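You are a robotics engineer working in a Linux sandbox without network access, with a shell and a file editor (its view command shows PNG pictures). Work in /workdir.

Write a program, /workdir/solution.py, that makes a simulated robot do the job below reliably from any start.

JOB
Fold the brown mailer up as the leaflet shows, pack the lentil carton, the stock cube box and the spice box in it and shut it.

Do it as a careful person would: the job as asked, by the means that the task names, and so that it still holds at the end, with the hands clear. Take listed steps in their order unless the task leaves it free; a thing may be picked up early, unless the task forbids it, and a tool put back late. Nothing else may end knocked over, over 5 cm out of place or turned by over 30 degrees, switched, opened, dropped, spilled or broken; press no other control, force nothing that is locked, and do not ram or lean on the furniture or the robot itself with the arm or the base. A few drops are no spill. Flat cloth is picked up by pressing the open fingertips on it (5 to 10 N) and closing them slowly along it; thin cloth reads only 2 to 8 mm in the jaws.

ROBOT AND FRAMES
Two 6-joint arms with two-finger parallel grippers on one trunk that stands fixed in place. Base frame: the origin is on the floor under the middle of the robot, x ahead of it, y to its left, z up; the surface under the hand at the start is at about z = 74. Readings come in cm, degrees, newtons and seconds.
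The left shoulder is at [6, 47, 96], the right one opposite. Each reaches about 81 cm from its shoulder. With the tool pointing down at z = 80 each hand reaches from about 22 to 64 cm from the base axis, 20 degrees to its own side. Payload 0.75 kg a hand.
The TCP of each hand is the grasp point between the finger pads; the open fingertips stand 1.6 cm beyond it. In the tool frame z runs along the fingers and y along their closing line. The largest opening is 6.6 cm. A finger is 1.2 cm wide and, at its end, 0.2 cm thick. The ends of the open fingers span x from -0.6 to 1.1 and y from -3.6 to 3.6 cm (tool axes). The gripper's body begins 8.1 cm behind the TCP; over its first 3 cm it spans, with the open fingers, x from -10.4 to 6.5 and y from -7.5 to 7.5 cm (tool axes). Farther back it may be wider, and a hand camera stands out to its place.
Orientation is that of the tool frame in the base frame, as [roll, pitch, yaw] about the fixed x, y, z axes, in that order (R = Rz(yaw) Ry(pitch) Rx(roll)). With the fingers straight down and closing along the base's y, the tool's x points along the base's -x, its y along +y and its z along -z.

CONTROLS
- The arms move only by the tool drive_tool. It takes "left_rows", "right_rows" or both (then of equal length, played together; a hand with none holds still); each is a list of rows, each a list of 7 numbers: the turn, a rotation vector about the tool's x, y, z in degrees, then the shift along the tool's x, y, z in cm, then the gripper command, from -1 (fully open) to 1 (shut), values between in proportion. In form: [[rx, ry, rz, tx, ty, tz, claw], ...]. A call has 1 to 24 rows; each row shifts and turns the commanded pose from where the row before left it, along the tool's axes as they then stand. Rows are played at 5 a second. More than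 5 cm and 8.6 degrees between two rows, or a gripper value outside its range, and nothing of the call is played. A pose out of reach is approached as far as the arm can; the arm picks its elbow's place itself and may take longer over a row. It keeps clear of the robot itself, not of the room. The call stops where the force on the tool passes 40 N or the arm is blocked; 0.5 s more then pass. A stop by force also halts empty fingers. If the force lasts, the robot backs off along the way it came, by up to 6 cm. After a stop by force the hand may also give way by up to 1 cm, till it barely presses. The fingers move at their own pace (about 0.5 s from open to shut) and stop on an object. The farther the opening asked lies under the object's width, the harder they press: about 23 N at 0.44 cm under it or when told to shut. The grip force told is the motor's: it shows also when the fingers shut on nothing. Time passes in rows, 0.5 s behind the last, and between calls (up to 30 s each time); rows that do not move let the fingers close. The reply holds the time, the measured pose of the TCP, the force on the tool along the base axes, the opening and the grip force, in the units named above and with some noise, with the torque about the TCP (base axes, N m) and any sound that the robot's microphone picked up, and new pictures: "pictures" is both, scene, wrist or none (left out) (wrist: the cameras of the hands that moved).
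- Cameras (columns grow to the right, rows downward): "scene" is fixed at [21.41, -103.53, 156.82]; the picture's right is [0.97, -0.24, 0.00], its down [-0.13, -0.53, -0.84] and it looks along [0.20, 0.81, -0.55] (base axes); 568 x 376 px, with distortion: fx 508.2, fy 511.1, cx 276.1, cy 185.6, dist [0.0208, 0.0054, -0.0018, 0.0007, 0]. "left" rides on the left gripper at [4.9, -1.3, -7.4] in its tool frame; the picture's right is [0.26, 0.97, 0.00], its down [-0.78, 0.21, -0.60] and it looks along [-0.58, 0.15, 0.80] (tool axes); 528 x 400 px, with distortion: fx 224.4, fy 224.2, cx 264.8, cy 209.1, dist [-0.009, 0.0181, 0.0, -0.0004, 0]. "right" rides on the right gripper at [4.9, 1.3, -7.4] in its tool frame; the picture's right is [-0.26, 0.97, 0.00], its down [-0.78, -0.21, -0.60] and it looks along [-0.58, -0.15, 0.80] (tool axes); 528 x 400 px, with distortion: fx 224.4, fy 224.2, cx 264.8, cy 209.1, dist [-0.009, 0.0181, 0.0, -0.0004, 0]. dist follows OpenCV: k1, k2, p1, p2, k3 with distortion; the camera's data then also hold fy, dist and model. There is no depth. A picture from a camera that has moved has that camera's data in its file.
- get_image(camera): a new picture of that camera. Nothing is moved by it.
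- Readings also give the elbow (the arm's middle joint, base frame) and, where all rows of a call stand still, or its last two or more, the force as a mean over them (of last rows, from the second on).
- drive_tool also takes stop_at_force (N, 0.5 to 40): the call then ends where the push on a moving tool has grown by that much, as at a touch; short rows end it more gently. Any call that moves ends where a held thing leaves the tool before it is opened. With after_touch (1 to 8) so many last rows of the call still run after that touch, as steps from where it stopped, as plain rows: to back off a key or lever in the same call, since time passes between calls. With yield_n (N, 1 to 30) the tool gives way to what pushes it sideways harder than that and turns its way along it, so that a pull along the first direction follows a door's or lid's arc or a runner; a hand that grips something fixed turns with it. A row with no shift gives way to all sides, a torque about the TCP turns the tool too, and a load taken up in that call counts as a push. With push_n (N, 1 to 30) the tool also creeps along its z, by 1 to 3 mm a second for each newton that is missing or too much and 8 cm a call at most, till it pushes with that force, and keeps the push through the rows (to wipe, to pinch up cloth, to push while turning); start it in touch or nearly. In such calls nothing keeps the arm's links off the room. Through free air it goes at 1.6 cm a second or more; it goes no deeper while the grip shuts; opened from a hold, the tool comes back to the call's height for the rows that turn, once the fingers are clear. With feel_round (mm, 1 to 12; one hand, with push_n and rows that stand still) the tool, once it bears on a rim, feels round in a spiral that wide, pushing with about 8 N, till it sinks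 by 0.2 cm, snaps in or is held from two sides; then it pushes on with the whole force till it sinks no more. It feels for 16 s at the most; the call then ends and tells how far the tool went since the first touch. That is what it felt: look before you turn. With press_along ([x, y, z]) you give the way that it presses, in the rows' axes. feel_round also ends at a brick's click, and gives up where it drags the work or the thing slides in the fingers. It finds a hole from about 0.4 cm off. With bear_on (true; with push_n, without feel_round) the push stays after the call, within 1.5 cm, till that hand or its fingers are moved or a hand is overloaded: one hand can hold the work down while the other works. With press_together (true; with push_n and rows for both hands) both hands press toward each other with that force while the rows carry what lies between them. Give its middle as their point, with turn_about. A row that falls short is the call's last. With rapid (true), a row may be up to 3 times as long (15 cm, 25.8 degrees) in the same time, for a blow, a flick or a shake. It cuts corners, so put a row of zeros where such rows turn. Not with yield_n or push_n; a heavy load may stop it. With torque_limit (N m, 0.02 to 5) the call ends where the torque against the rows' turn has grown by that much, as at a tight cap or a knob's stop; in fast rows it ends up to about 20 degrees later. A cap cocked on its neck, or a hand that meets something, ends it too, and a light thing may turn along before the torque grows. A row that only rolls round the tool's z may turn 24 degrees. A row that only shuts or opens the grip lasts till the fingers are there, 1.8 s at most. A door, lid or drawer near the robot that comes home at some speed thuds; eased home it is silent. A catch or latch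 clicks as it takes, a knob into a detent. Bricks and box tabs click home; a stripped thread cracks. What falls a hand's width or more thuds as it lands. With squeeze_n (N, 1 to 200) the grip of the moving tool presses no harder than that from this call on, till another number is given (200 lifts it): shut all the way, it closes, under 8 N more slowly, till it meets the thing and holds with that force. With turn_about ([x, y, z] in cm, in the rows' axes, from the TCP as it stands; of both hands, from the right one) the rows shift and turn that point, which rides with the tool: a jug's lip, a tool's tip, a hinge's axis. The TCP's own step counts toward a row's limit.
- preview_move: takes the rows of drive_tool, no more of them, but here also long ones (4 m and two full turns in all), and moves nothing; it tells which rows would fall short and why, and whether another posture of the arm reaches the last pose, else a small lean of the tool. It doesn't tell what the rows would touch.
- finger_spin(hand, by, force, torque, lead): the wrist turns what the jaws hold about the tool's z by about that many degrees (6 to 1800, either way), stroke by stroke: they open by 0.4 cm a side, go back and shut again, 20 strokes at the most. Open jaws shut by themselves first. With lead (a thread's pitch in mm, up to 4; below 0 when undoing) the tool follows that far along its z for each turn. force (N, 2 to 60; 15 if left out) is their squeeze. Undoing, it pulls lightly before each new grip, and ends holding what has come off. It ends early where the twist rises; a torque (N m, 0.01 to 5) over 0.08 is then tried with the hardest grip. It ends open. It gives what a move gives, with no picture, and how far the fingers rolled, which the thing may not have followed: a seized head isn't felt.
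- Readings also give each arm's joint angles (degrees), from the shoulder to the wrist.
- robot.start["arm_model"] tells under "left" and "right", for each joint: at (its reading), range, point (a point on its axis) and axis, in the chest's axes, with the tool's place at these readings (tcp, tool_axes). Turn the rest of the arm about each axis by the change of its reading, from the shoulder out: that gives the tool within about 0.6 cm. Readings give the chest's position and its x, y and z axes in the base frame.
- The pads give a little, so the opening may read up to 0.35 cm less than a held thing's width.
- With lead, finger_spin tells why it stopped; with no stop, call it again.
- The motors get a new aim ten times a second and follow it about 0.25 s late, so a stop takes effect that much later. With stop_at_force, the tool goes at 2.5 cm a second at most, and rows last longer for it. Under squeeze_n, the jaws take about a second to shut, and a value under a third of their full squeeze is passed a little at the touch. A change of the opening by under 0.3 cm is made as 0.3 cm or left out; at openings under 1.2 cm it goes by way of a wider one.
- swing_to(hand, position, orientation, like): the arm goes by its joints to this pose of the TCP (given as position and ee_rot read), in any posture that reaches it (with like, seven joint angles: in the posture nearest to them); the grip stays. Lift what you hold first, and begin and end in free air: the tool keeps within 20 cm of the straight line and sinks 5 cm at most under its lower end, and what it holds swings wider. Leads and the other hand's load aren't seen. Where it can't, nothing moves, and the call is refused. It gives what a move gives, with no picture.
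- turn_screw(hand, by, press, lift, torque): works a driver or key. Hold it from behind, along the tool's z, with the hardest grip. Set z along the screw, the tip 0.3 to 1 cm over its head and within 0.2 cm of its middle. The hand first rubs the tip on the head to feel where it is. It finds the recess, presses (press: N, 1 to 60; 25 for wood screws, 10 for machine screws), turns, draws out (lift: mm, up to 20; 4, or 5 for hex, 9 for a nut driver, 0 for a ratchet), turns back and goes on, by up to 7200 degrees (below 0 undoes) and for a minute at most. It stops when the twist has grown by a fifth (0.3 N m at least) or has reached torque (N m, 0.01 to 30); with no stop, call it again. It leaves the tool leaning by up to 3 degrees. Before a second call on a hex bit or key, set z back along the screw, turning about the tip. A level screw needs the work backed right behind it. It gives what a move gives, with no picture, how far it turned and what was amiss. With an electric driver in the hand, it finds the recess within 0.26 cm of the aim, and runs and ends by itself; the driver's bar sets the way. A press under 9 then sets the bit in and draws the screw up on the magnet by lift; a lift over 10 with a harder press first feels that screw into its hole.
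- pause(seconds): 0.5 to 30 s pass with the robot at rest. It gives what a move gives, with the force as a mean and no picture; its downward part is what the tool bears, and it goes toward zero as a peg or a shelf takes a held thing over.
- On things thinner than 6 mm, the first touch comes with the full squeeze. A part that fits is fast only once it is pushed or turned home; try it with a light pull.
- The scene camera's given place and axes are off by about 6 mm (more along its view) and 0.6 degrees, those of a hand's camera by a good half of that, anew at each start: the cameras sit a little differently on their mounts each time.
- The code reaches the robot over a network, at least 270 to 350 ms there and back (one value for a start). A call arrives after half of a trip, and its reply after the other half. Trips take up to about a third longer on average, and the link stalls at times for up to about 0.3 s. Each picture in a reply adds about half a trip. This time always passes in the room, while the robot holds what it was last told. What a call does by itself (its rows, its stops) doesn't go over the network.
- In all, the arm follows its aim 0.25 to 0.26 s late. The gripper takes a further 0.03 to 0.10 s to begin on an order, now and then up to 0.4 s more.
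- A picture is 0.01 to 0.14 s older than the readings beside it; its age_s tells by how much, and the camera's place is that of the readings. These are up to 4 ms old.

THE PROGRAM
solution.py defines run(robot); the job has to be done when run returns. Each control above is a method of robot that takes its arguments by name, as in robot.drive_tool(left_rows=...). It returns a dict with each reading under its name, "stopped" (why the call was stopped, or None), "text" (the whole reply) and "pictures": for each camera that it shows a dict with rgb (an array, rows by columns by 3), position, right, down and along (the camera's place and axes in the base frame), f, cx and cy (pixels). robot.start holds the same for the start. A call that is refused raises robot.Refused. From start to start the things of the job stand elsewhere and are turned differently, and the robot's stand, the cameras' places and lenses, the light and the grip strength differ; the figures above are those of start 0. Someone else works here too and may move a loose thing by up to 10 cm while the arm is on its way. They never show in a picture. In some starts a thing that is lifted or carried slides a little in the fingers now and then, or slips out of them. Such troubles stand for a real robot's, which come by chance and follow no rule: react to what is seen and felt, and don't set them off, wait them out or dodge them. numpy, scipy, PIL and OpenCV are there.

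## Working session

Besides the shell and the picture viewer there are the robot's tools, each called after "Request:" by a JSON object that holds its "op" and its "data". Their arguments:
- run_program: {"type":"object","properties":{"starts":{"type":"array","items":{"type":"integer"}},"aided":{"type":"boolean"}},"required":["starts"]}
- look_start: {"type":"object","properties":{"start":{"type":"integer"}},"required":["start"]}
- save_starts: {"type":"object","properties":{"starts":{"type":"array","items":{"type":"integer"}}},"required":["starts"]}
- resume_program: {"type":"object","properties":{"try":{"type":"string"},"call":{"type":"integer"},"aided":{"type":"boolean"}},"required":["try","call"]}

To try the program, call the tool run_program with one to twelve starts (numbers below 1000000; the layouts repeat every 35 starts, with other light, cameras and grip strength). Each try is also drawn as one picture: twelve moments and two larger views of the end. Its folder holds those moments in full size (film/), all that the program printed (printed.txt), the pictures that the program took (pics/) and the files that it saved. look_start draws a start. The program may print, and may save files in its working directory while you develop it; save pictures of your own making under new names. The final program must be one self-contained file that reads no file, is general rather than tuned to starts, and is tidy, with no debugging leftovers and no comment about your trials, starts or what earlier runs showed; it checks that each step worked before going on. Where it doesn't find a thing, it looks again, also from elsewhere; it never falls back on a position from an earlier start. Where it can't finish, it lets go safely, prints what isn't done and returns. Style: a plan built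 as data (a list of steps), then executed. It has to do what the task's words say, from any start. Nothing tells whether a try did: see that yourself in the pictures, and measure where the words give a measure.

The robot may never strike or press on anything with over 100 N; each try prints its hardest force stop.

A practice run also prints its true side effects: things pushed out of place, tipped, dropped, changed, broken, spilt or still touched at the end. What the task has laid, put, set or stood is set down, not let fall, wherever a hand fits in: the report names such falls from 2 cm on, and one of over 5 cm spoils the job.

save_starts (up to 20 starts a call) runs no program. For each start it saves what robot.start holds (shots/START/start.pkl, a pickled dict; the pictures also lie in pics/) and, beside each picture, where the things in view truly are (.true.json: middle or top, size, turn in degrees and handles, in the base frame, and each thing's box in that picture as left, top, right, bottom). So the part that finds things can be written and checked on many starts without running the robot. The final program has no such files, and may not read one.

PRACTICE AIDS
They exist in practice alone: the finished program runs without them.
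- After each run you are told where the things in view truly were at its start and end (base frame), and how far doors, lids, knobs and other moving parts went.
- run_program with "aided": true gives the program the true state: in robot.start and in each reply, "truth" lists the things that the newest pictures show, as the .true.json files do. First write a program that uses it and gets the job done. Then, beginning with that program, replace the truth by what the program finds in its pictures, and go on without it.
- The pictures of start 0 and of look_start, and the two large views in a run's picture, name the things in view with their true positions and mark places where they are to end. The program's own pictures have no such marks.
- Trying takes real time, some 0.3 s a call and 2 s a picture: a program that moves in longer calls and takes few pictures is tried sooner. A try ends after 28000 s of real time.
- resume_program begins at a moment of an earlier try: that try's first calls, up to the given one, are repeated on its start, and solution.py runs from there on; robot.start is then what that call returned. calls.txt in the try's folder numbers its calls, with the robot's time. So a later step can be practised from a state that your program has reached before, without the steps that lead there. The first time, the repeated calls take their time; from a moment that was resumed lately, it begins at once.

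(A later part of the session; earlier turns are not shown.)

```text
truly, at the start (base frame, cm): brown mailer middle [33.7, -0.5, 74.1], turned -98.0 degrees; lentil carton middle [46.8, 30.6, 74.9], turned -111.0 degrees; brown mailer inside top [34.1, -0.6, 74.3], turned -98.0 degrees; stock cube box middle [47.8, 21.4, 74.9], turned -61.0 degrees; spice box middle [56.9, -24.8, 74.9], turned -69.0 degrees; brown mailer left inner wall middle [36.3, 18.5, 74.1], turned to 0.0 degrees (shut 90.0, open 0.0); brown mailer left wall top middle [35.9, 15.3, 74.1], turned to 0.0 degrees (shut 90.0, open 0.0); brown mailer left outer wall middle [35.5, 12.1, 74.1], turned to -0.0 degrees (shut 90.0, open 0.0); brown mailer left back ear middle [44.0, 10.3, 74.1], turned to 0.0 degrees (shut 90.0, open 0.0); brown mailer left front ear middle [26.8, 12.7, 74.1], turned to -0.0 degrees (shut 90.0, open 0.0); brown mailer right outer wall middle [32.0, -13.1, 74.1], turned to -0.0 degrees (shut 90.0, open 0.0); brown mailer right wall top middle [31.5, -16.3, 74.1], turned to 0.0 degrees (shut 90.0, open 0.0); brown mailer right inner wall middle [31.1, -19.5, 74.1], turned to 0.0 degrees (shut 90.0, open 0.0); brown mailer right back ear middle [40.6, -13.7, 74.1], turned to 0.0 degrees (shut 90.0, open 0.0); brown mailer right front ear middle [23.5, -11.3, 74.1], turned to -0.0 degrees (shut 90.0, open 0.0); brown mailer left lid wing middle [52.6, 7.8, 74.1], turned to 0.0 degrees (shut 90.0, open 0.0)
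truly, at the end (base frame, cm): brown mailer middle [39.0, 1.0, 74.1], turned -91.0 degrees; lentil carton middle [39.5, 5.8, 75.2], turned -92.0 degrees; brown mailer inside top [39.4, 1.0, 74.3], turned -91.0 degrees; stock cube box middle [39.4, -4.6, 75.2], turned -91.0 degrees; spice box middle [57.8, -22.7, 74.9], turned -89.0 degrees; brown mailer right lid wing middle [44.8, -9.9, 85.8], turned to -1.1 degrees (shut 90.0, open 0.0); brown mailer right wall top middle [38.8, -8.5, 80.0], turned to 80.5 degrees (shut 90.0, open 0.0); brown mailer right outer wall middle [38.8, -8.8, 77.1], turned to 89.6 degrees (shut 90.0, open 0.0); brown mailer right inner wall middle [38.8, -8.1, 77.2], turned to 98.7 degrees (shut 90.0, open 0.0); eight-sided hub middle [26.0, -38.5, 77.9], turned -90.0 degrees; marble foot middle [40.0, -38.5, 76.7], turned -90.0 degrees; yoghurt maker cover middle [34.2, 56.0, 79.6], turned 180.0 degrees; brown mailer tuck flap middle [45.0, 0.9, 94.0], turned to -0.0 degrees (shut 90.0, open 0.0); brown mailer lid middle [44.9, 1.0, 85.7], turned to 0.0 degrees (shut 90.0, open 0.0); brown mailer front wall middle [33.0, 1.1, 77.0], turned to 89.5 degrees (shut 90.0, open 0.0); brown mailer back wall middle [44.9, 1.0, 77.1], turned to 89.5 degrees (shut 90.0, open 0.0)
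truly, parts that move: brown mailer left inner wall turns from 90 (shut) to 0 (open) degrees: 0 at the start, 0 to 109.6 on the way, 98 at the end; brown mailer left wall top turns from 90 (shut) to 0 (open) degrees: 0 at the start, -0.2 to 98.7 on the way, 81.2 at the end; brown mailer left outer wall turns from 90 (shut) to 0 (open) degrees: -0 at the start, -0.2 to 90.6 on the way, 89.6 at the end; brown mailer left back ear turns from 90 (shut) to 0 (open) degrees: 0 at the start, -38.1 to 162.9 on the way, 89.7 at the end; brown mailer left front ear turns from 90 (shut) to 0 (open) degrees: -0 at the start, -30.2 to 165.9 on the way, 89.5 at the end; brown mailer right outer wall turns from 90 (shut) to 0 (open) degrees: -0 at the start, -0.2 to 90.6 on the way, 89.6 at the end; brown mailer right wall top turns from 90 (shut) to 0 (open) degrees: 0 at the start, -0.1 to 98.8 on the way, 80.5 at the end; brown mailer right inner wall turns from 90 (shut) to 0 (open) degrees: 0 at the start, 0 to 109.5 on the way, 98.7 at the end
FAILED at 23 pack the spice box: the right hand cannot reach [ 57.7 -23.1  78.4]

start 24: the program ran to its end; ended at 1320 s after 673 calls; force stops 0; side effects: none; picture: runs/071_start24/film.png
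truly, at the start (base frame, cm): brown mailer middle [32.8, -8.1, 74.1], turned -69.0 degrees; lentil carton middle [48.9, 30.8, 74.9], turned -83.0 degrees; brown mailer inside top [33.1, -7.9, 74.3], turned -69.0 degrees; stock cube box middle [52.0, 15.2, 74.9], turned -62.0 degrees; spice box middle [55.5, -24.1, 74.9], turned -95.0 degrees; brown mailer left inner wall middle [26.0, 9.9, 74.1], turned to 0.0 degrees (shut 90.0, open 0.0); brown mailer left back ear middle [36.6, 6.3, 74.1], turned to 0.0 degrees (shut 90.0, open 0.0); brown mailer left wall top middle [27.1, 6.9, 74.1], turned to 0.0 degrees (shut 90.0, open 0.0); brown mailer left outer wall middle [28.2, 3.9, 74.1], turned to -0.0 degrees (shut 90.0, open 0.0); brown mailer left lid wing middle [45.3, 8.3, 74.1], turned to 0.0 degrees (shut 90.0, open 0.0); brown mailer left front ear middle [20.4, 0.2, 74.1], turned to -0.0 degrees (shut 90.0, open 0.0); brown mailer back wall middle [41.0, -4.9, 74.1], turned to -0.0 degrees (shut 90.0, open 0.0); brown mailer front wall middle [24.5, -11.2, 74.1], turned to 0.0 degrees (shut 90.0, open 0.0); brown mailer right outer wall middle [37.3, -20.0, 74.1], turned to -0.0 degrees (shut 90.0, open 0.0); brown mailer lid middle [49.1, -1.9, 74.1], turned to -0.0 degrees (shut 90.0, open 0.0); brown mailer right front ear middle [28.9, -22.5, 74.1], turned to -0.0 degrees (shut 90.0, open 0.0)
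truly, at the end (base frame, cm): brown mailer right wall top middle [39.1, -8.1, 80.0], turned to 84.6 degrees (shut 90.0, open 0.0); brown mailer left wall top middle [39.2, 10.9, 80.0], turned to 89.0 degrees (shut 90.0, open 0.0); brown mailer right outer wall middle [39.1, -8.4, 77.1], turned to 89.5 degrees (shut 90.0, open 0.0); brown mailer left outer wall middle [39.2, 11.3, 77.1], turned to 89.5 degrees (shut 90.0, open 0.0); brown mailer right inner wall middle [39.1, -7.7, 77.2], turned to 94.7 degrees (shut 90.0, open 0.0); brown mailer right lid wing middle [39.1, -7.1, 77.6], turned to 95.6 degrees (shut 90.0, open 0.0); brown mailer left lid wing middle [39.2, 10.1, 77.6], turned to 91.8 degrees (shut 90.0, open 0.0); brown mailer left inner wall middle [39.2, 10.6, 77.1], turned to 90.3 degrees (shut 90.0, open 0.0); eight-sided hub middle [26.0, -38.5, 77.9], turned -90.0 degrees; brown mailer lid middle [39.2, 1.4, 79.7], turned to 91.2 degrees (shut 90.0, open 0.0); brown mailer front wall middle [33.2, 1.4, 77.0], turned to 89.3 degrees (shut 90.0, open 0.0); brown mailer tuck flap middle [33.5, 1.4, 76.9], turned to 88.4 degrees (shut 90.0, open 0.0); marble foot middle [40.0, -38.5, 76.7], turned -90.0 degrees; brown mailer back wall middle [45.0, 1.4, 77.1], turned to 91.1 degrees (shut 90.0, open 0.0); yoghurt maker cover middle [34.2, 56.0, 79.6], turned 180.0 degrees; square post middle [54.5, -43.0, 75.2], turned -98.0 degrees
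truly, parts that move: brown mailer left inner wall turns from 90 (shut) to 0 (open) degrees: 0 at the start, 0 to 109.2 on the way, 90.3 at the end; brown mailer left back ear turns from 90 (shut) to 0 (open) degrees: 0 at the start, -38.9 to 161.4 on the way, 89.5 at the end; brown mailer left wall top turns from 90 (shut) to 0 (open) degrees: 0 at the start, -0.1 to 98.7 on the way, 89 at the end; brown mailer left outer wall turns from 90 (shut) to 0 (open) degrees: -0 at the start, -0.2 to 90.5 on the way, 89.5 at the end; brown mailer left lid wing turns from 90 (shut) to 0 (open) degrees: 0 at the start, 0 to 159.6 on the way, 91.8 at the end; brown mailer left front ear turns from 90 (shut) to 0 (open) degrees: -0 at the start, -30.6 to 163.3 on the way, 89.5 at the end; brown mailer back wall turns from 90 (shut) to 0 (open) degrees: -0 at the start, -0.1 to 149 on the way, 91.1 at the end; brown mailer front wall turns from 90 (shut) to 0 (open) degrees: 0 at the start, 0 to 148.9 on the way, 89.3 at the end
done

start 25: the program ran to its end; ended at 1386 s after 719 calls; force stops 0; side effects: none; picture: runs/071_start25/film.png
truly, at the start (base frame, cm): brown mailer middle [35.1, -2.3, 74.1], turned -64.0 degrees; lentil carton middle [51.5, 30.6, 74.9], turned -61.0 degrees; brown mailer inside top [35.4, -2.1, 74.3], turned -64.0 degrees; stock cube box middle [55.1, 20.7, 74.9], turned -87.0 degrees; spice box middle [55.5, -25.3, 74.9], turned -96.0 degrees; brown mailer left back ear middle [37.5, 12.4, 74.1], turned to 0.0 degrees (shut 90.0, open 0.0); brown mailer left wall top middle [28.0, 12.1, 74.1], turned to 0.0 degrees (shut 90.0, open 0.0); brown mailer left outer wall middle [29.4, 9.2, 74.1], turned to -0.0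 degrees (shut 90.0, open 0.0); brown mailer left inner wall middle [26.6, 14.9, 74.1], turned to 0.0 degrees (shut 90.0, open 0.0); brown mailer left lid wing middle [46.1, 15.2, 74.1], turned to 0.0 degrees (shut 90.0, open 0.0); brown mailer left front ear middle [21.9, 4.8, 74.1], turned to -0.0 degrees (shut 90.0, open 0.0); brown mailer back wall middle [43.0, 1.6, 74.1], turned to -0.0 degrees (shut 90.0, open 0.0); brown mailer front wall middle [27.2, -6.1, 74.1], turned to 0.0 degrees (shut 90.0, open 0.0); brown mailer lid middle [50.7, 5.4, 74.1], turned to -0.0 degrees (shut 90.0, open 0.0); brown mailer right front ear middle [32.6, -17.0, 74.1], turned to -0.0 degrees (shut 90.0, open 0.0); brown mailer right outer wall middle [40.7, -13.7, 74.1], turned to -0.0 degrees (shut 90.0, open 0.0)
truly, at the end (base frame, cm): brown mailer right wall top middle [40.5, -8.3, 80.0], turned to 81.9 degrees (shut 90.0, open 0.0); brown mailer left wall top middle [40.2, 10.7, 80.0], turned to 84.2 degrees (shut 90.0, open 0.0); brown mailer right outer wall middle [40.5, -8.7, 77.1], turned to 89.6 degrees (shut 90.0, open 0.0); brown mailer left outer wall middle [40.2, 11.0, 77.1], turned to 89.5 degrees (shut 90.0, open 0.0); brown mailer right inner wall middle [40.5, -7.9, 77.2], turned to 97.3 degrees (shut 90.0, open 0.0); brown mailer right lid wing middle [40.5, -7.2, 77.6], turned to 99.2 degrees (shut 90.0, open 0.0); brown mailer left inner wall middle [40.2, 10.3, 77.2], turned to 95.1 degrees (shut 90.0, open 0.0); brown mailer left lid wing middle [40.2, 9.7, 77.6], turned to 95.2 degrees (shut 90.0, open 0.0); eight-sided hub middle [26.0, -38.5, 77.9], turned -90.0 degrees; brown mailer lid middle [40.4, 1.2, 79.7], turned to 91.1 degrees (shut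 90.0, open 0.0); brown mailer front wall middle [34.4, 1.1, 77.0], turned to 89.2 degrees (shut 90.0, open 0.0); brown mailer tuck flap middle [34.7, 1.1, 76.9], turned to 88.5 degrees (shut 90.0, open 0.0); marble foot middle [40.0, -38.5, 76.7], turned -90.0 degrees; brown mailer back wall middle [46.2, 1.3, 77.1], turned to 91.2 degrees (shut 90.0, open 0.0); yoghurt maker cover middle [34.2, 56.0, 79.6], turned 180.0 degrees; square post middle [54.5, -43.0, 75.2], turned -98.0 degrees
truly, parts that move: brown mailer left back ear turns from 90 (shut) to 0 (open) degrees: 0 at the start, -39 to 161.9 on the way, 89.5 at the end; brown mailer left wall top turns from 90 (shut) to 0 (open) degrees: 0 at the start, 0 to 98.4 on the way, 84.2 at the end; brown mailer left outer wall turns from 90 (shut) to 0 (open) degrees: -0 at the start, -0.2 to 90.6 on the way, 89.5 at the end; brown mailer left inner wall turns from 90 (shut) to 0 (open) degrees: 0 at the start, 0 to 110.9 on the way, 95.1 at the end; brown mailer left lid wing turns from 90 (shut) to 0 (open) degrees: 0 at the start, 0 to 165.3 on the way, 95.2 at the end; brown mailer left front ear turns from 90 (shut) to 0 (open) degrees: -0 at the start, -29.9 to 164.8 on the way, 89.5 at the end; brown mailer back wall turns from 90 (shut) to 0 (open) degrees: -0 at the start, -0 to 149.2 on the way, 91.2 at the end; brown mailer front wall turns from 90 (shut) to 0 (open) degrees: 0 at the start, 0 to 148.8 on the way, 89.2 at the end
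done

start 26: the program ran to its end; ended at 161 s after 148 calls; force stops 0; side effects: none; picture: runs/071_start26/film.png
truly, at the start (base frame, cm): brown mailer middle [34.6, 3.7, 74.1], turned -94.0 degrees; lentil carton middle [43.5, 27.6, 74.9], turned -111.0 degrees; brown mailer inside top [35.0, 3.7, 74.3], turned -94.0 degrees; stock cube box middle [54.5, 23.3, 74.9], turned -109.0 degrees; spice box middle [40.7, -23.3, 74.9], turned -104.0 degrees; brown mailer right wall top middle [33.5, -12.3, 74.1], turned to 0.0 degrees (shut 90.0, open 0.0); brown mailer right outer wall middle [33.7, -9.0, 74.1], turned to -0.0 degrees (shut 90.0, open 0.0); brown mailer right inner wall middle [33.3, -15.4, 74.1], turned to 0.0 degrees (shut 90.0, open 0.0); brown mailer right front ear middle [25.1, -7.8, 74.1], turned to -0.0 degrees (shut 90.0, open 0.0); brown mailer right back ear middle [42.4, -8.9, 74.1], turned to 0.0 degrees (shut 90.0, open 0.0); brown mailer left wall top middle [35.6, 19.7, 74.1], turned to 0.0 degrees (shut 90.0, open 0.0); brown mailer left inner wall middle [35.8, 22.8, 74.1], turned to 0.0 degrees (shut 90.0, open 0.0); brown mailer left outer wall middle [35.4, 16.4, 74.1], turned to -0.0 degrees (shut 90.0, open 0.0); brown mailer front wall middle [25.8, 4.3, 74.1], turned to 0.0 degrees (shut 90.0, open 0.0); brown mailer left front ear middle [26.7, 16.3, 74.1], turned to -0.0 degrees (shut 90.0, open 0.0); brown mailer left back ear middle [44.0, 15.2, 74.1], turned to 0.0 degrees (shut 90.0, open 0.0)
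truly, at the end (base frame, cm): brown mailer middle [34.6, 3.7, 74.1], turned -94.0 degrees; lentil carton middle [43.5, 27.6, 74.9], turned -111.0 degrees; brown mailer inside top [35.0, 3.7, 74.3], turned -94.0 degrees; stock cube box middle [54.5, 23.3, 74.9], turned -109.0 degrees; spice box middle [40.7, -23.3, 74.9], turned -104.0 degrees; brown mailer left front ear middle [26.7, 16.3, 74.1], turned to -0.0 degrees (shut 90.0, open 0.0); brown mailer left wall top middle [35.6, 19.7, 74.1], turned to 0.0 degrees (shut 90.0, open 0.0); brown mailer left outer wall middle [35.4, 16.4, 74.1], turned to -0.0 degrees (shut 90.0, open 0.0); brown mailer left inner wall middle [35.8, 22.8, 74.1], turned to 0.0 degrees (shut 90.0, open 0.0); brown mailer left back ear middle [44.0, 15.2, 74.1], turned to 0.0 degrees (shut 90.0, open 0.0); brown mailer front wall middle [25.8, 4.3, 74.1], turned to 0.0 degrees (shut 90.0, open 0.0); brown mailer back wall middle [43.4, 3.1, 74.1], turned to -0.0 degrees (shut 90.0, open 0.0); brown mailer left lid wing middle [52.8, 13.4, 74.1], turned to 0.0 degrees (shut 90.0, open 0.0); brown mailer right front ear middle [25.1, -7.8, 74.1], turned to -0.0 degrees (shut 90.0, open 0.0); brown mailer lid middle [52.0, 2.5, 74.1], turned to -0.0 degrees (shut 90.0, open 0.0); brown mailer right outer wall middle [33.7, -9.0, 74.1], turned to -0.0 degrees (shut 90.0, open 0.0)
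truly, parts that move: brown mailer right wall top turns from 90 (shut) to 0 (open) degrees: 0 at the start, 0 to 0 on the way, 0 at the end; brown mailer right outer wall turns from 90 (shut) to 0 (open) degrees: -0 at the start, -0 to -0 on the way, -0 at the end; brown mailer right inner wall turns from 90 (shut) to 0 (open) degrees: 0 at the start, 0 to 0 on the way, 0 at the end; brown mailer right front ear turns from 90 (shut) to 0 (open) degrees: -0 at the start, -0 to -0 on the way, -0 at the end; brown mailer right back ear turns from 90 (shut) to 0 (open) degrees: 0 at the start, 0 to 0 on the way, 0 at the end; brown mailer left wall top turns from 90 (shut) to 0 (open) degrees: 0 at the start, 0 to 0 on the way, 0 at the end; brown mailer left inner wall turns from 90 (shut) to 0 (open) degrees: 0 at the start, 0 to 0 on the way, 0 at the end; brown mailer left outer wall turns from 90 (shut) to 0 (open) degrees: -0 at the start, -0 to -0 on the way, -0 at the end
FAILED at 1 set the lentil carton aside: the lentil carton is not to be seen
```

```bash
cd /workdir && for s in 19 22; do echo == $s; sed -n '/^15 /,$p' runs/071_start$s/dev.txt | cut -c1-260; done
```

```text
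== 19
15 roll the left side in #333
  try
    # 353 heard: click, click
  look [41.6  4. ] 2.6 q[0.83] err [-0.1  0. ] 0.1 Lo=88/90 Lt=104/80 Li=83/99 Rfe=97/92
16 slide the box to the left #365
  try
  look [42. 10.] 0.6 q[0.78] err [-0.1  0. ] 0.3 Lt=104/80 Li=83/99 Rfe=98/92
17 roll the right side in #377
  try
    # 393 STOP stopped in row 2 (left hand): the force on the tool passed its ['roll_side:1537']
  FAILED: stopped in row 2 (left hand): the force on the tool passed its limit at 40 N (the readings are from 
   [fail] [0.4 0.3] 0.1 t1 F=88 Lt=87 Li=92 Rfe=90 Ro=89 Rt=76 Ri=95 | l [-2.7  9.1  6.4] e[0. 0. 0.] w0.0 F[-2.  1.  0.] r [-2.8 -9.1  1.8] e[0. 0. 0.] w1.65 F[-4. -8.  1.]
  look [31.6 -7.8] 74.4 q[0.09, 0.08, 0.76] err [-0.  -0.2] -0.1 F=81/88 Lt=104/87 Li=82/92 Rfe=98/89 Ro=50/51 Rt=64/58 Ri=81/52
  look [32.5  0.8] 37.2 q[0.69] err [-0.1 -0.3] 0.7 F=81/89 Rfe=99/92 Rt=62/52 Ri=81/47
  FAILED: the left hand cannot reach [27.9  9.5 80.2]
   [fail] [ -8.1 -16. ] 54.8 t4 F=91 Lo=90 Lt=87 Li=92 Rfe=74 Ro=4 Rt=52 Ri=47 | l [-17.1  -4.    5.9] e[-0.1  0.2 -0.3] w0.0 F[ 0. -1.  2.] r [ -3.2 -21.3   1.9] e[0.3 0.6 1.5] w0.0 F[-5. -6. 25.]
  look [33.5 -6.5] 54.5 q[0.6] err [-0.  -0.3] -0.2 F=79/90 Lt=106/87 Rfe=99/76 Ri=81/47
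  look [29.8 -4.5] 60.2 q[0.58] err [-0.1 -0.1] -0.2 F=77/90 Lt=106/87 Rfe=100/92 Rt=56/21 Ri=81/56
  FAILED: a pose was out of reach
   [fail] [-5.6 -2.9] 23.2 t0 Lo=90 Lt=87 Li=92 Rfe=92 Rt=21 Ri=53 | l [-3.   9.2  8.8] e[0. 0. 0.] w0.0 F[-0. -1.  3.] r [ -2.9 -13.    1.7] e[0. 0. 0.] w0.0 F[-3. -1.  3.]
  look [ 29.7 -11.3] 83.9 q[0.61] err [-0.1 -0.1] 0.1 F=78/90 Lo=84/90 Lt=106/87 Li=83/92 Rfe=100/92 Rt=56/20 Ri=81/52
  try
  FAILED: a pose was out of reach
   [fail] [-6.  -2.2] 22.6 t0 F=90 Lo=90 Lt=87 Li=92 | l [-2.9  9.2  7.9] e[0. 0. 0.] w0.0 F[ 1. -2.  3.]
  look [ 31.4 -17.9] 108.2 q[0.74] err [-0.1 -0. ] -0.1 F=84/90 Lfe=80/90 Lo=83/90 Lt=105/87 Li=82/92 Rfe=100/92 Ro=13 Rt=31 Ri=38
  FAILED: the left hand cannot reach [ 23.9 -14.6  85.3]
   [fail] [0.1 0. ] 0.1 t0 F=90 Lfe=90 Lo=90 Lt=87 Li=92 | l [35.1 -4.8 15. ] e[-0.  -0.1  0. ] w6.6 F[0. 1. 1.]
  look [ 31.4 -17.9] 108.3 q[0.78] err [-0.1 -0. ] -0.0 Lfe=82/90 Lo=83/90 Lt=105/87 Li=82/92
  FAILED: the left hand cannot reach [ 23.9 -14.6  85.3]
   [fail] [0.1 0. ] 0.0 t0 Lfe=90 Lo=90 Lt=87 Li=92 | l [35.2 -4.8 15. ] e[0. 0. 0.] w6.6 F[-0. -0.  3.]
  look [ 31.4 -17.9] 108.3 q[0.78] err [-0.1 -0. ] -0.0 Lfe=82/90 Lo=83/90 Lt=105/87 Li=82/92
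  FAILED: the left hand cannot reach [ 23.9 -14.6  85.3]
   [fail] [0.1 0. ] 0.0 t0 Lfe=90 Lo=90 Lt=87 Li=92 | l [35.2 -4.8 15. ] e[0. 0. 0.] w6.6 F[ 1. -0.  2.]
  look [ 31.4 -17.9] 108.3 q[0.78] err [-0.2 -0. ] -0.0 Lfe=82/90 Lo=83/90 Lt=105/87 Li=81/92
  FAILED: the left hand cannot reach [ 23.9 -14.6  85.3]
   [fail] [0.2 0. ] 0.0 t0 Lfe=90 Lo=90 Lt=87 Li=92 | l [35.2 -4.9 15. ] e[ 0. -0.  0.] w6.6 F[ 0. -1.  3.]
  look [ 31.4 -17.9] 108.3 q[0.79] err [-0.1 -0. ] -0.0 Lfe=82/90 Lo=83/90 Lt=105/87 Li=81/92
  try
  FAILED: the left hand cannot reach [ 24.  -14.1  84.5]
   [fail] [0.1 0. ] 0.0 t0 Lfe=90 Lo=90 Lt=87 Li=92 | l [35.2 -4.9 15. ] e[ 0. -0. -0.] w6.6 F[ 0. -1.  3.]
  look [ 31.4 -17.9] 108.3 q[0.78] err [-0.1 -0. ] 0.0 Lfe=82/90 Lo=83/90 Lt=105/87 Li=81/92 Ro=13 Rt=34 Ri=36
FAILED at 17 roll the right side in: the left hand cannot reach [ 24.  -14.1  84.5]
== 22
15 roll the left side in #333
  try
    # 352 heard: click, click
  look [42.4  4.1] 4.7 q[0.76] err [-0.1 -0.1] 0.2 Lfe=82/90 Lo=89/90 Lt=97/80 Li=90/99
16 slide the box to the left #364
  try
  look [41.8 10.3] 1.7 q[0.77] err [ 0.  -0.1] 0.1 Lt=97/80 Li=90/99
17 roll the right side in #380
  try
    # 396 STOP stopped in row 2 (left hand): the force on the tool passed its ['roll_side:1537']
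  FAILED: stopped in row 2 (left hand): the force on the tool passed its limit at 40 N (the readings are from 
   [fail] [0.1 0.1] -0.8 t0 Lt=91 Rfe=90 Ro=89 Rt=75 Ri=97 | l [-2.8  9.1  6.4] e[0. 0. 0.] w0.0 F[-0. -1. -0.] r [-3.2 -9.   1.4] e[0. 0. 0.] w1.63 F[-1. -2. -0.]
  look [31.3 -7.5] 71.8 q[0.77] err [-0.2 -0.1] 0.0 F=81/89 Lt=97/91 Rfe=97/89 Ro=50/51 Rt=49/57 Ri=60/54
  FAILED: a pose was out of reach
   [fail] [-5.6 -1.3] 25.4 t0 Lfe=90 Lt=91 Rfe=90 Ro=-0 Rt=98 Ri=86 | l [-3.  9.  7.] e[0. 0. 0.] w0.0 F[-1.  4.  8.] r [ -2.9 -13.1   1. ] e[0. 0. 0.] w0.0 F[-9. -6. 10.]
  look [ 31.1 -13.4] 99.2 q[0.73] err [-0.1 -0.1] 0.2 F=83/89 Lfe=81/90 Lt=97/91 Rfe=97/90 Ro=36/13 Rt=44/58
  FAILED: the left hand cannot reach [ 22.8 -13.7  84.8]
   [fail] [0.1 0.1] -0.2 t0 F=89 Lfe=90 Lt=91 Rfe=90 | l [31.   1.2 15. ] e[0. 0. 0.] w6.6 F[ 1. -2. -2.]
  look [ 31.1 -13.3] 99.3 q[0.75] err [-0.1 -0.1] 0.4 Lfe=81/90 Lt=97/91 Rfe=97/90
  FAILED: the left hand cannot reach [ 22.8 -13.7  84.8]
   [fail] [0.1 0.1] -0.4 t0 F=89 Lfe=90 Lt=91 Rfe=90 | l [31.   1.1 15. ] e[ 0. -0. -0.] w6.6 F[-0. -0.  3.]
  look [ 31.1 -13.4] 99.4 q[0.75] err [-0.1 -0.1] 0.4 Lfe=80/90 Lt=97/91 Rfe=97/90
  FAILED: the left hand cannot reach [ 22.8 -13.7  84.8]
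   [fail] [0.1 0.1] -0.4 t0 Lfe=90 Lt=91 Rfe=90 | l [31.   1.2 15. ] e[0.1 0.1 0. ] w6.6 F[ 0. -0.  3.]
  look [ 31.2 -13.4] 99.4 q[0.76] err [-0.1 -0.1] 0.4 Lfe=80/90 Lt=97/91 Rfe=97/90
  try
  FAILED: the left hand cannot reach [ 22.9 -13.2  83.9]
   [fail] [0.1 0.1] -0.4 t0 Lfe=90 Lt=91 Rfe=90 | l [30.9  1.1 15. ] e[-0.  0.  0.] w6.6 F[-0.  0.  4.]
  look [ 31.1 -13.4] 99.3 q[0.85] err [-0.1 -0.1] 0.4 F=95/89 Lfe=80/90 Lt=97/91 Rfe=97/90 Ro=11 Rt=57 Ri=55
  FAILED: the left hand cannot reach [ 22.8 -13.7  84.8]
   [fail] [0.1 0.1] -0.4 t0 F=89 Lfe=90 Lt=91 Rfe=90 | l [30.9  1.2 15. ] e[-0.  0. -0.] w6.6 F[-0. -1.  3.]
  look [ 31.1 -13.4] 99.3 q[0.84] err [-0.1 -0.1] 0.4 F=98/89 Lfe=80/90 Lt=97/91 Rfe=97/90
  FAILED: the left hand cannot reach [ 22.8 -13.7  84.8]
   [fail] [0.1 0.1] -0.4 t0 F=89 Lfe=90 Lt=91 Rfe=90 | l [31.   1.2 15. ] e[-0.  0.  0.] w6.6 F[ 0. -1.  4.]
  look [ 31.1 -13.4] 99.3 q[0.84] err [-0.1 -0.1] 0.3 F=102/89 Lfe=80/90 Lt=97/91 Rfe=97/90
  FAILED: the left hand cannot reach [ 22.8 -13.7  84.8]
   [fail] [0.1 0.1] -0.3 t0 F=89 Lfe=90 Lt=91 Rfe=90 | l [31.   1.1 15. ] e[ 0.1 -0.1 -0. ] w6.6 F[0. 1. 3.]
  look [ 31.1 -13.4] 99.3 q[0.82] err [-0.1 -0.1] 0.4 F=106/89 Lfe=80/90 Lt=97/91 Rfe=97/90
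  FAILED: the left hand cannot reach [ 22.8 -13.7  84.8]
   [fail] [0.1 0.1] -0.4 t0 F=89 Lfe=90 Lt=91 Rfe=90 | l [31.   1.1 15. ] e[ 0. -0.  0.] w6.6 F[-0. -0.  3.]
  look [ 31.1 -13.4] 99.3 q[0.84] err [-0.1 -0.1] 0.3 F=110/89 Lfe=80/90 Lt=97/91 Rfe=97/90
  try
  FAILED: the left hand cannot reach [ 22.7 -15.5  83.5]
   [fail] [0.1 0.1] -0.3 t0 F=89 Lfe=90 Lt=91 Rfe=90 | l [31.   1.1 15. ] e[ 0. -0.  0.] w6.6 F[-1.  0.  3.]
  look [ 31.1 -13.4] 99.2 q[0.83] err [-0.1 -0.1] 0.3 F=113/89 Lfe=80/90 Lt=97/91 Rfe=97/90 Ro=12 Rt=61 Ri=51
FAILED at 17 roll the right side in: the left hand cannot reach [ 22.7 -15.5  83.5]
```

```bash
cd /workdir && cat src/i_goods.py
```

```text
# ---------------------------------------------------------------- finding the goods

class Good(NamedTuple):
    """A small box: its size and colour, the hand that takes it, where it waits and its y in the mailer."""
    name: str
    length: float
    width: float
    hues: tuple
    saturation: float
    hand: str
    aside: tuple
    slot: float


THICK = 1.8
LENTILS = Good("lentil carton", 9.0, 5.0, (14, 26), 0.22, "left", (50.5, 36.5, 8), 3.4)
STOCK = Good("stock cube box", 6.5, 4.5, (80, 150), 0.13, "left", (56, 28, 8), -3.65)
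SPICE = Good("spice box", 5.5, 4.5, (-15, 13), 0.22, "right", (58.5, -22.5, 0), -0.6)
GOODS = (LENTILS, STOCK, SPICE)


def good_evidence(cell, picture, good):
    """1 where the picture has this good's colour, a little under 0 where it shows something else.

    In glare orange pales to the hue of card, and in shade card takes on the hue of orange.  So clear of the
    mailer the paler hue counts as well, and against it orange has to be vivid.
    """
    low, high = good.hues
    red, green = picture.rgb[..., 0], picture.rgb[..., 1]
    tinted = (picture.hue > low) & (picture.saturation > good.saturation) & (picture.free > 0)
    mailer = cv2.dilate(mailer_mask(picture, mailer_rims(cell.box, cell.angles)), np.ones((15, 15), np.uint8)) > 0
    match = picture.hue < high + 8 * ((red > 225) & ~mailer)
    if good is LENTILS:
        match[mailer] = (red - green > 50 + 3 * np.maximum(0, picture.hue - 24))[mailer]
    evidence = np.where(tinted & match, 1, -0.25 * picture.free)
    return cv2.GaussianBlur(evidence.astype(np.float32), (0, 0), 1)


def fit_good(cell, picture, good, guess):
    """The good's place close to this one, and the share of its outline that has its colour."""
    evidence = good_evidence(cell, picture, good)
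    corners = [(x * good.length / 2, y * good.width / 2, z) for x in (-1, 1) for y in (-1, 1) for z in (0, THICK)]

    def outline(x):
        return cv2.convexHull(np.round(16 * picture.project(guess.shifted(*x).out(corners))).astype(np.int32))

    def score(x):
        mask = cv2.fillConvexPoly(np.zeros(evidence.shape, np.uint8), outline(x), 1, shift=4)
        return cv2.mean(evidence, mask)[0] * cv2.countNonZero(mask) / area

    area = max(1, cv2.contourArea(outline((0, 0, 0))) / 256)
    starts = [climb(score, (0, 0, yaw), (1, 1, 10), (1,)) for yaw in (0, -45, 45, 90)]
    x, share = climb(score, max(starts, key=lambda start: start[1])[0], (1, 1, 8), (0.5, 0.25, 0.12, 0.06))
    place = guess.shifted(*x)
    return place.shifted(0, 0, -180 * np.round(place.yaw / 180)), share


def search_good(cell, picture, good):
    """The best match for the good anywhere on the free part of the table."""
    grid, pixels, shown = top_view(picture, TABLE + THICK / 2, 0.5)
    evidence = picture.sample(good_evidence(cell, picture, good), pixels) * shown
    match = cv2.blur(evidence, (9, 9)) - 0.7 * cv2.blur(evidence, (29, 29))
    x, y = grid[..., 0], grid[..., 1]
    match[(x < 20) | (x > 68) | (y > 45) | (y < np.where(x < 48, -27, -40))] = -1
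    return fit_good(cell, picture, good, on_table(*grid[np.unravel_index(match.argmax(), match.shape)][:2], 0))


SEARCH_POSES = [((38, -26, 22), (0, 0, 0)), ((28, -33, 22), (0, -15, 0)), ((28, -16, 22), (30, -5, 0))]


def find_good(cell, good):
    """Looks for the good with the scene camera, and then with its hand's camera from several places."""
    hand = cell.hands[good.hand]
    for pose in (None, *SEARCH_POSES):
        if pose:
            hand.swing(hand.at(*pose, frame=on_table(0, 0, 0)))
        place, share = search_good(cell, cell.picture(hand.name if pose else "scene"), good)
        if share > (0.35 if pose else 0.5):
            cell.goods[good] = place
            return place
    raise Failed(f"the {good.name} is not to be seen")


# ---------------------------------------------------------------- moving the goods

GRIP = 14
PACKING = (0, 15, 180)
OVER_WALLS = 9.0


def hover(hand, axes, place, back, x=0.0, opening=None):
    """The goal for taking a good that lies there, drawn back along the fingers."""
    return hand.at(vec(x, 0, 0.65) - back * posture(*axes)[:, 2], axes, opening, frame=place)


def take_good(cell, good, axes, low=0.0):
    """Comes down on the good, watching that it stays where it is, and grips it across its width."""
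    hand, place = cell.hands[good.hand], cell.goods[good]
    if good not in cell.inside:
        hand.swing(hover(hand, axes, place, 12))
    for back in (7, 2.5):
        hand.go(hover(hand, axes, place, back, opening=WIDEST), settle=0.2)
        seen, share = fit_good(cell, cell.picture(hand.name), good, place)
        if share < 0.3 or np.linalg.norm(seen.p - place.p) > (3 if back > 3 else 1.5):
            raise Failed(f"the {good.name} is no longer where it was")
        place = cell.goods[good] = seen
    opening = min(WIDEST, good.width + 1.3)
    hand.go(hover(hand, axes, place, 2, opening=opening), settle=0.15)
    hand.go(hover(hand, axes, place.nudged([0, 0, low, 0, 0, 0]), 0)._replace(pace=0.7), settle=0.15)
    hand.go(hand.here(opening=0), squeeze_n=GRIP)
    if abs(hand.arm.width - good.width + 0.1) > 0.45:
        raise Failed(f"the {good.name} is not between the fingers")
    hand.holds = good


def put_good(cell, good, axes, place, low=0.0, opening=1.2):
    """Lowers the good till it rests there, lets go and lifts the fingers clear of it."""
    hand = cell.hands[good.hand]

    def over(height, **more):
        return hand.at((0, 0, 0.65 + low + height), axes, frame=place, **more)
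    hand.go(over(2.3, pace=1.5), settle=0.12, carrying=True)
    hand.go(over(0.5, pace=0.6), over(-0.1, pace=0.3), carrying=True)
    hand.go(hand.here(opening=min(WIDEST, good.width + opening)), squeeze_n=200)
    cell.goods[good], hand.holds = place, None
    hand.go(over(2.5, pace=1), over(OVER_WALLS))


def set_aside(cell, good):
    """Moves the good out of the room that the folding takes."""
    hand, aside = cell.hands[good.hand], on_table(*good.aside)
    place = find_good(cell, good)
    if near(place, aside, 2.0, 15):
        return

    def margin(choice):
        skew, lean = choice
        poses = [hover(hand, (heading, lean, 0), spot, back) for heading, spot in ((skew, place), (0, aside))
                 for back in (0, 7)]
        return min(20 - 0.1 * abs(lean - 14) - 0.7 * abs(skew), *(hand.arm.margin(pose.tip) for pose in poses))
    skew, lean = max(((skew, lean) for skew in (0, 15, -15) for lean in (0, 8, 15, 22, 30, 38, 44)), key=margin)
    if margin((skew, lean)) < 1:
        raise Failed(f"the {good.name} is out of reach")
    take_good(cell, good, (skew, lean, 0))
    hand.go(hand.here(2.8 * Z, pace=1), hand.at((0, 0, 3.4), (0, lean, 0), frame=aside), carrying=True)
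    put_good(cell, good, (0, lean, 0), aside)


def is_aside(cell, good):
    make_ready(cell.hands[good.hand])
    return near(find_good(cell, good), on_table(*good.aside), 2.5, 20)


# ---------------------------------------------------------------- packing

GAP = (2.3, -3.5)
OUTSIDE = ((-5, -24, 15), PACKING)


def slot(cell, y):
    return cell.box @ Frame((0.4, y, CARD))


def corners_in_box(cell, good):
    corners = [(x * good.length / 2, y * good.width / 2, 0) for x in (-1, 1) for y in (-1, 1)]
    return cell.box.into(cell.goods[good].out(corners))


def gap_sides(cell):
    return corners_in_box(cell, LENTILS)[:, 1].min(), corners_in_box(cell, STOCK)[:, 1].max()


def way_in(hand):
    """The way in over the mailer's side, clear of the lid."""
    return [hand.at((-1, y, OVER_WALLS + 0.6), PACKING) for y in (-24, -10)]


def enter(hand):
    if not hand.is_over_box:
        hand.swing(hand.at(*OUTSIDE))
        hand.go(*way_in(hand))


def leave(hand):
    if hand.is_over_box:
        hand.go(*reversed(way_in(hand)), hand.at(*OUTSIDE))


def look_inside(cell, goods):
    """Finds these goods in the mailer from above, and tells whether they are all there."""
    hand = cell.hands["right"]
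    leave(hand.other)
    enter(hand)
    for spot in ((-1.5, 0, 11), (-3, -1.5, 12.5)):
        hand.go(hand.at(spot, PACKING, WIDEST))
        picture = cell.picture(hand.name)
        box, _, share = fine_fit([picture], rough_fit([picture], cell.box, cell.angles, {})[0], cell.angles, {}, {})
        if share > 0.3:
            cell.box = box
        fits = {good: max((fit_good(cell, picture, good, slot(cell, y)) for y in (-5, 0, 5)), key=lambda fit: fit[1])
                for good in goods}
        cell.inside = [good for good, (_, share) in fits.items() if share > 0.3]
        cell.goods.update({good: fits[good][0] for good in cell.inside})
        if len(cell.inside) == len(goods):
            break
    leave(hand)
    return len(cell.inside) == len(goods)


def pack(cell, good):
    """Lays the good on the mailer's floor; the last one goes into the gap between the others."""
    hand, place, low, opening = cell.hands[good.hand], slot(cell, good.slot), 0.0, 0.9
    if good is SPICE:
        place, low, opening = slot(cell, np.mean(gap_sides(cell))), 0.4, 0.45
    if good in cell.inside:
        enter(hand)
        take_good(cell, good, PACKING, low)
        route = [hand.at((-0.6, 0, OVER_WALLS), PACKING, pace=1, frame=cell.goods[good])]
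    else:
        lying = find_good(cell, good)
        if min(hand.arm.margin(hover(hand, PACKING, lying, back).tip) for back in (0, 12)) < 1:
            set_aside(cell, good)
        take_good(cell, good, PACKING, low)
        route = [hand.here(2.8 * Z, pace=1), *way_in(hand)]
    hand.go(*route, hand.at((-0.6, 0, OVER_WALLS), PACKING, frame=place), carrying=True)
    put_good(cell, good, PACKING, place, low + 0.3 * (good is SPICE), opening)


def is_packed(cell, good):
    """Whether the good lies on the floor near its place, clear of where the flap comes down."""
    if not look_inside(cell, GOODS[:GOODS.index(good) + 1]):
        return False
    corners = corners_in_box(cell, good)
    return (abs(corners[:, :2] - (0.4, 0)) < (5.6, 9.2)).all() and abs(corners[:, 1].mean() - good.slot) < 2.2


def make_gap(cell):
    """Pushes the two goods in the mailer toward its sides with the shut fingers."""
    hand, middle = cell.hands["right"], np.mean(gap_sides(cell))
    enter(hand)
    hand.other.go(*press_rim(hand.other, 12, 55))
    hand.go(hand.at((0.7, middle, OVER_WALLS), PACKING, 0), hand.at((0.7, middle, 3), PACKING), settle=0.15)
    hand.go(hand.at((0.7, middle, 0.8), PACKING, pace=0.7))
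    for good, side, edge in zip(GOODS, (1, -1), GAP):
        def beside(y, **more):
            return hand.at((corners_in_box(cell, good)[:, 0].mean() + 0.35, y, 0.8), (6.5 * side, *PACKING[1:]), **more)
        hand.go(beside(middle, pace=0.7), beside(edge - 0.77 * side, pace=0.25), settle=0.1)
    hand.go(hand.at((0.7, SPICE.slot, 0.8), PACKING, pace=0.7), hand.at((0.7, SPICE.slot, OVER_WALLS), PACKING))
    hand.other.go(*leave_rim(hand.other))


def has_gap(cell):
    return look_inside(cell, (LENTILS, STOCK)) and np.subtract(*gap_sides(cell)) > SPICE.width + 0.6


def in_way_of_wings(cell):
    """The goods that lie where a wing comes down, each with the y of its outer edge."""
    edges = {good: abs(corners_in_box(cell, good)[:, 1]).max() for good in (LENTILS, STOCK)}
    return {good: edge for good, edge in edges.items() if edge > 7.55}


def close_up(cell):
    """Pushes those goods in from the side wall, with the hand astride it."""
    for good, edge in in_way_of_wings(cell).items():
        hand = cell.hands["left" if good is LENTILS else "right"]
        x, gap = corners_in_box(cell, good)[:, 0].mean() + 0.35, edge / 2 + 4.6

        def astride(y, z, pace=2.5):
            return hand.at((x, -y, z), (6.5, *PACKING[1:]), 5, pace, finger=Y)
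        hand.other.go(*press_rim(hand.other, 12))
        hand.swing(hand.at(*OUTSIDE))
        hand.go(astride(7.9, OVER_WALLS), astride(7.9, 4.5), astride(gap, 2.9), settle=0.12)
        hand.go(astride(gap, 0.9, 0.4), astride(7.8, 0.9, 0.15), settle=0.1)
        hand.go(astride(8.1, 2.9, 0.5), astride(8.1, OVER_WALLS))
        hand.other.go(*leave_rim(hand.other))
        leave(hand)


def has_room_for_wings(cell):
    return look_inside(cell, GOODS) and not in_way_of_wings(cell)
```

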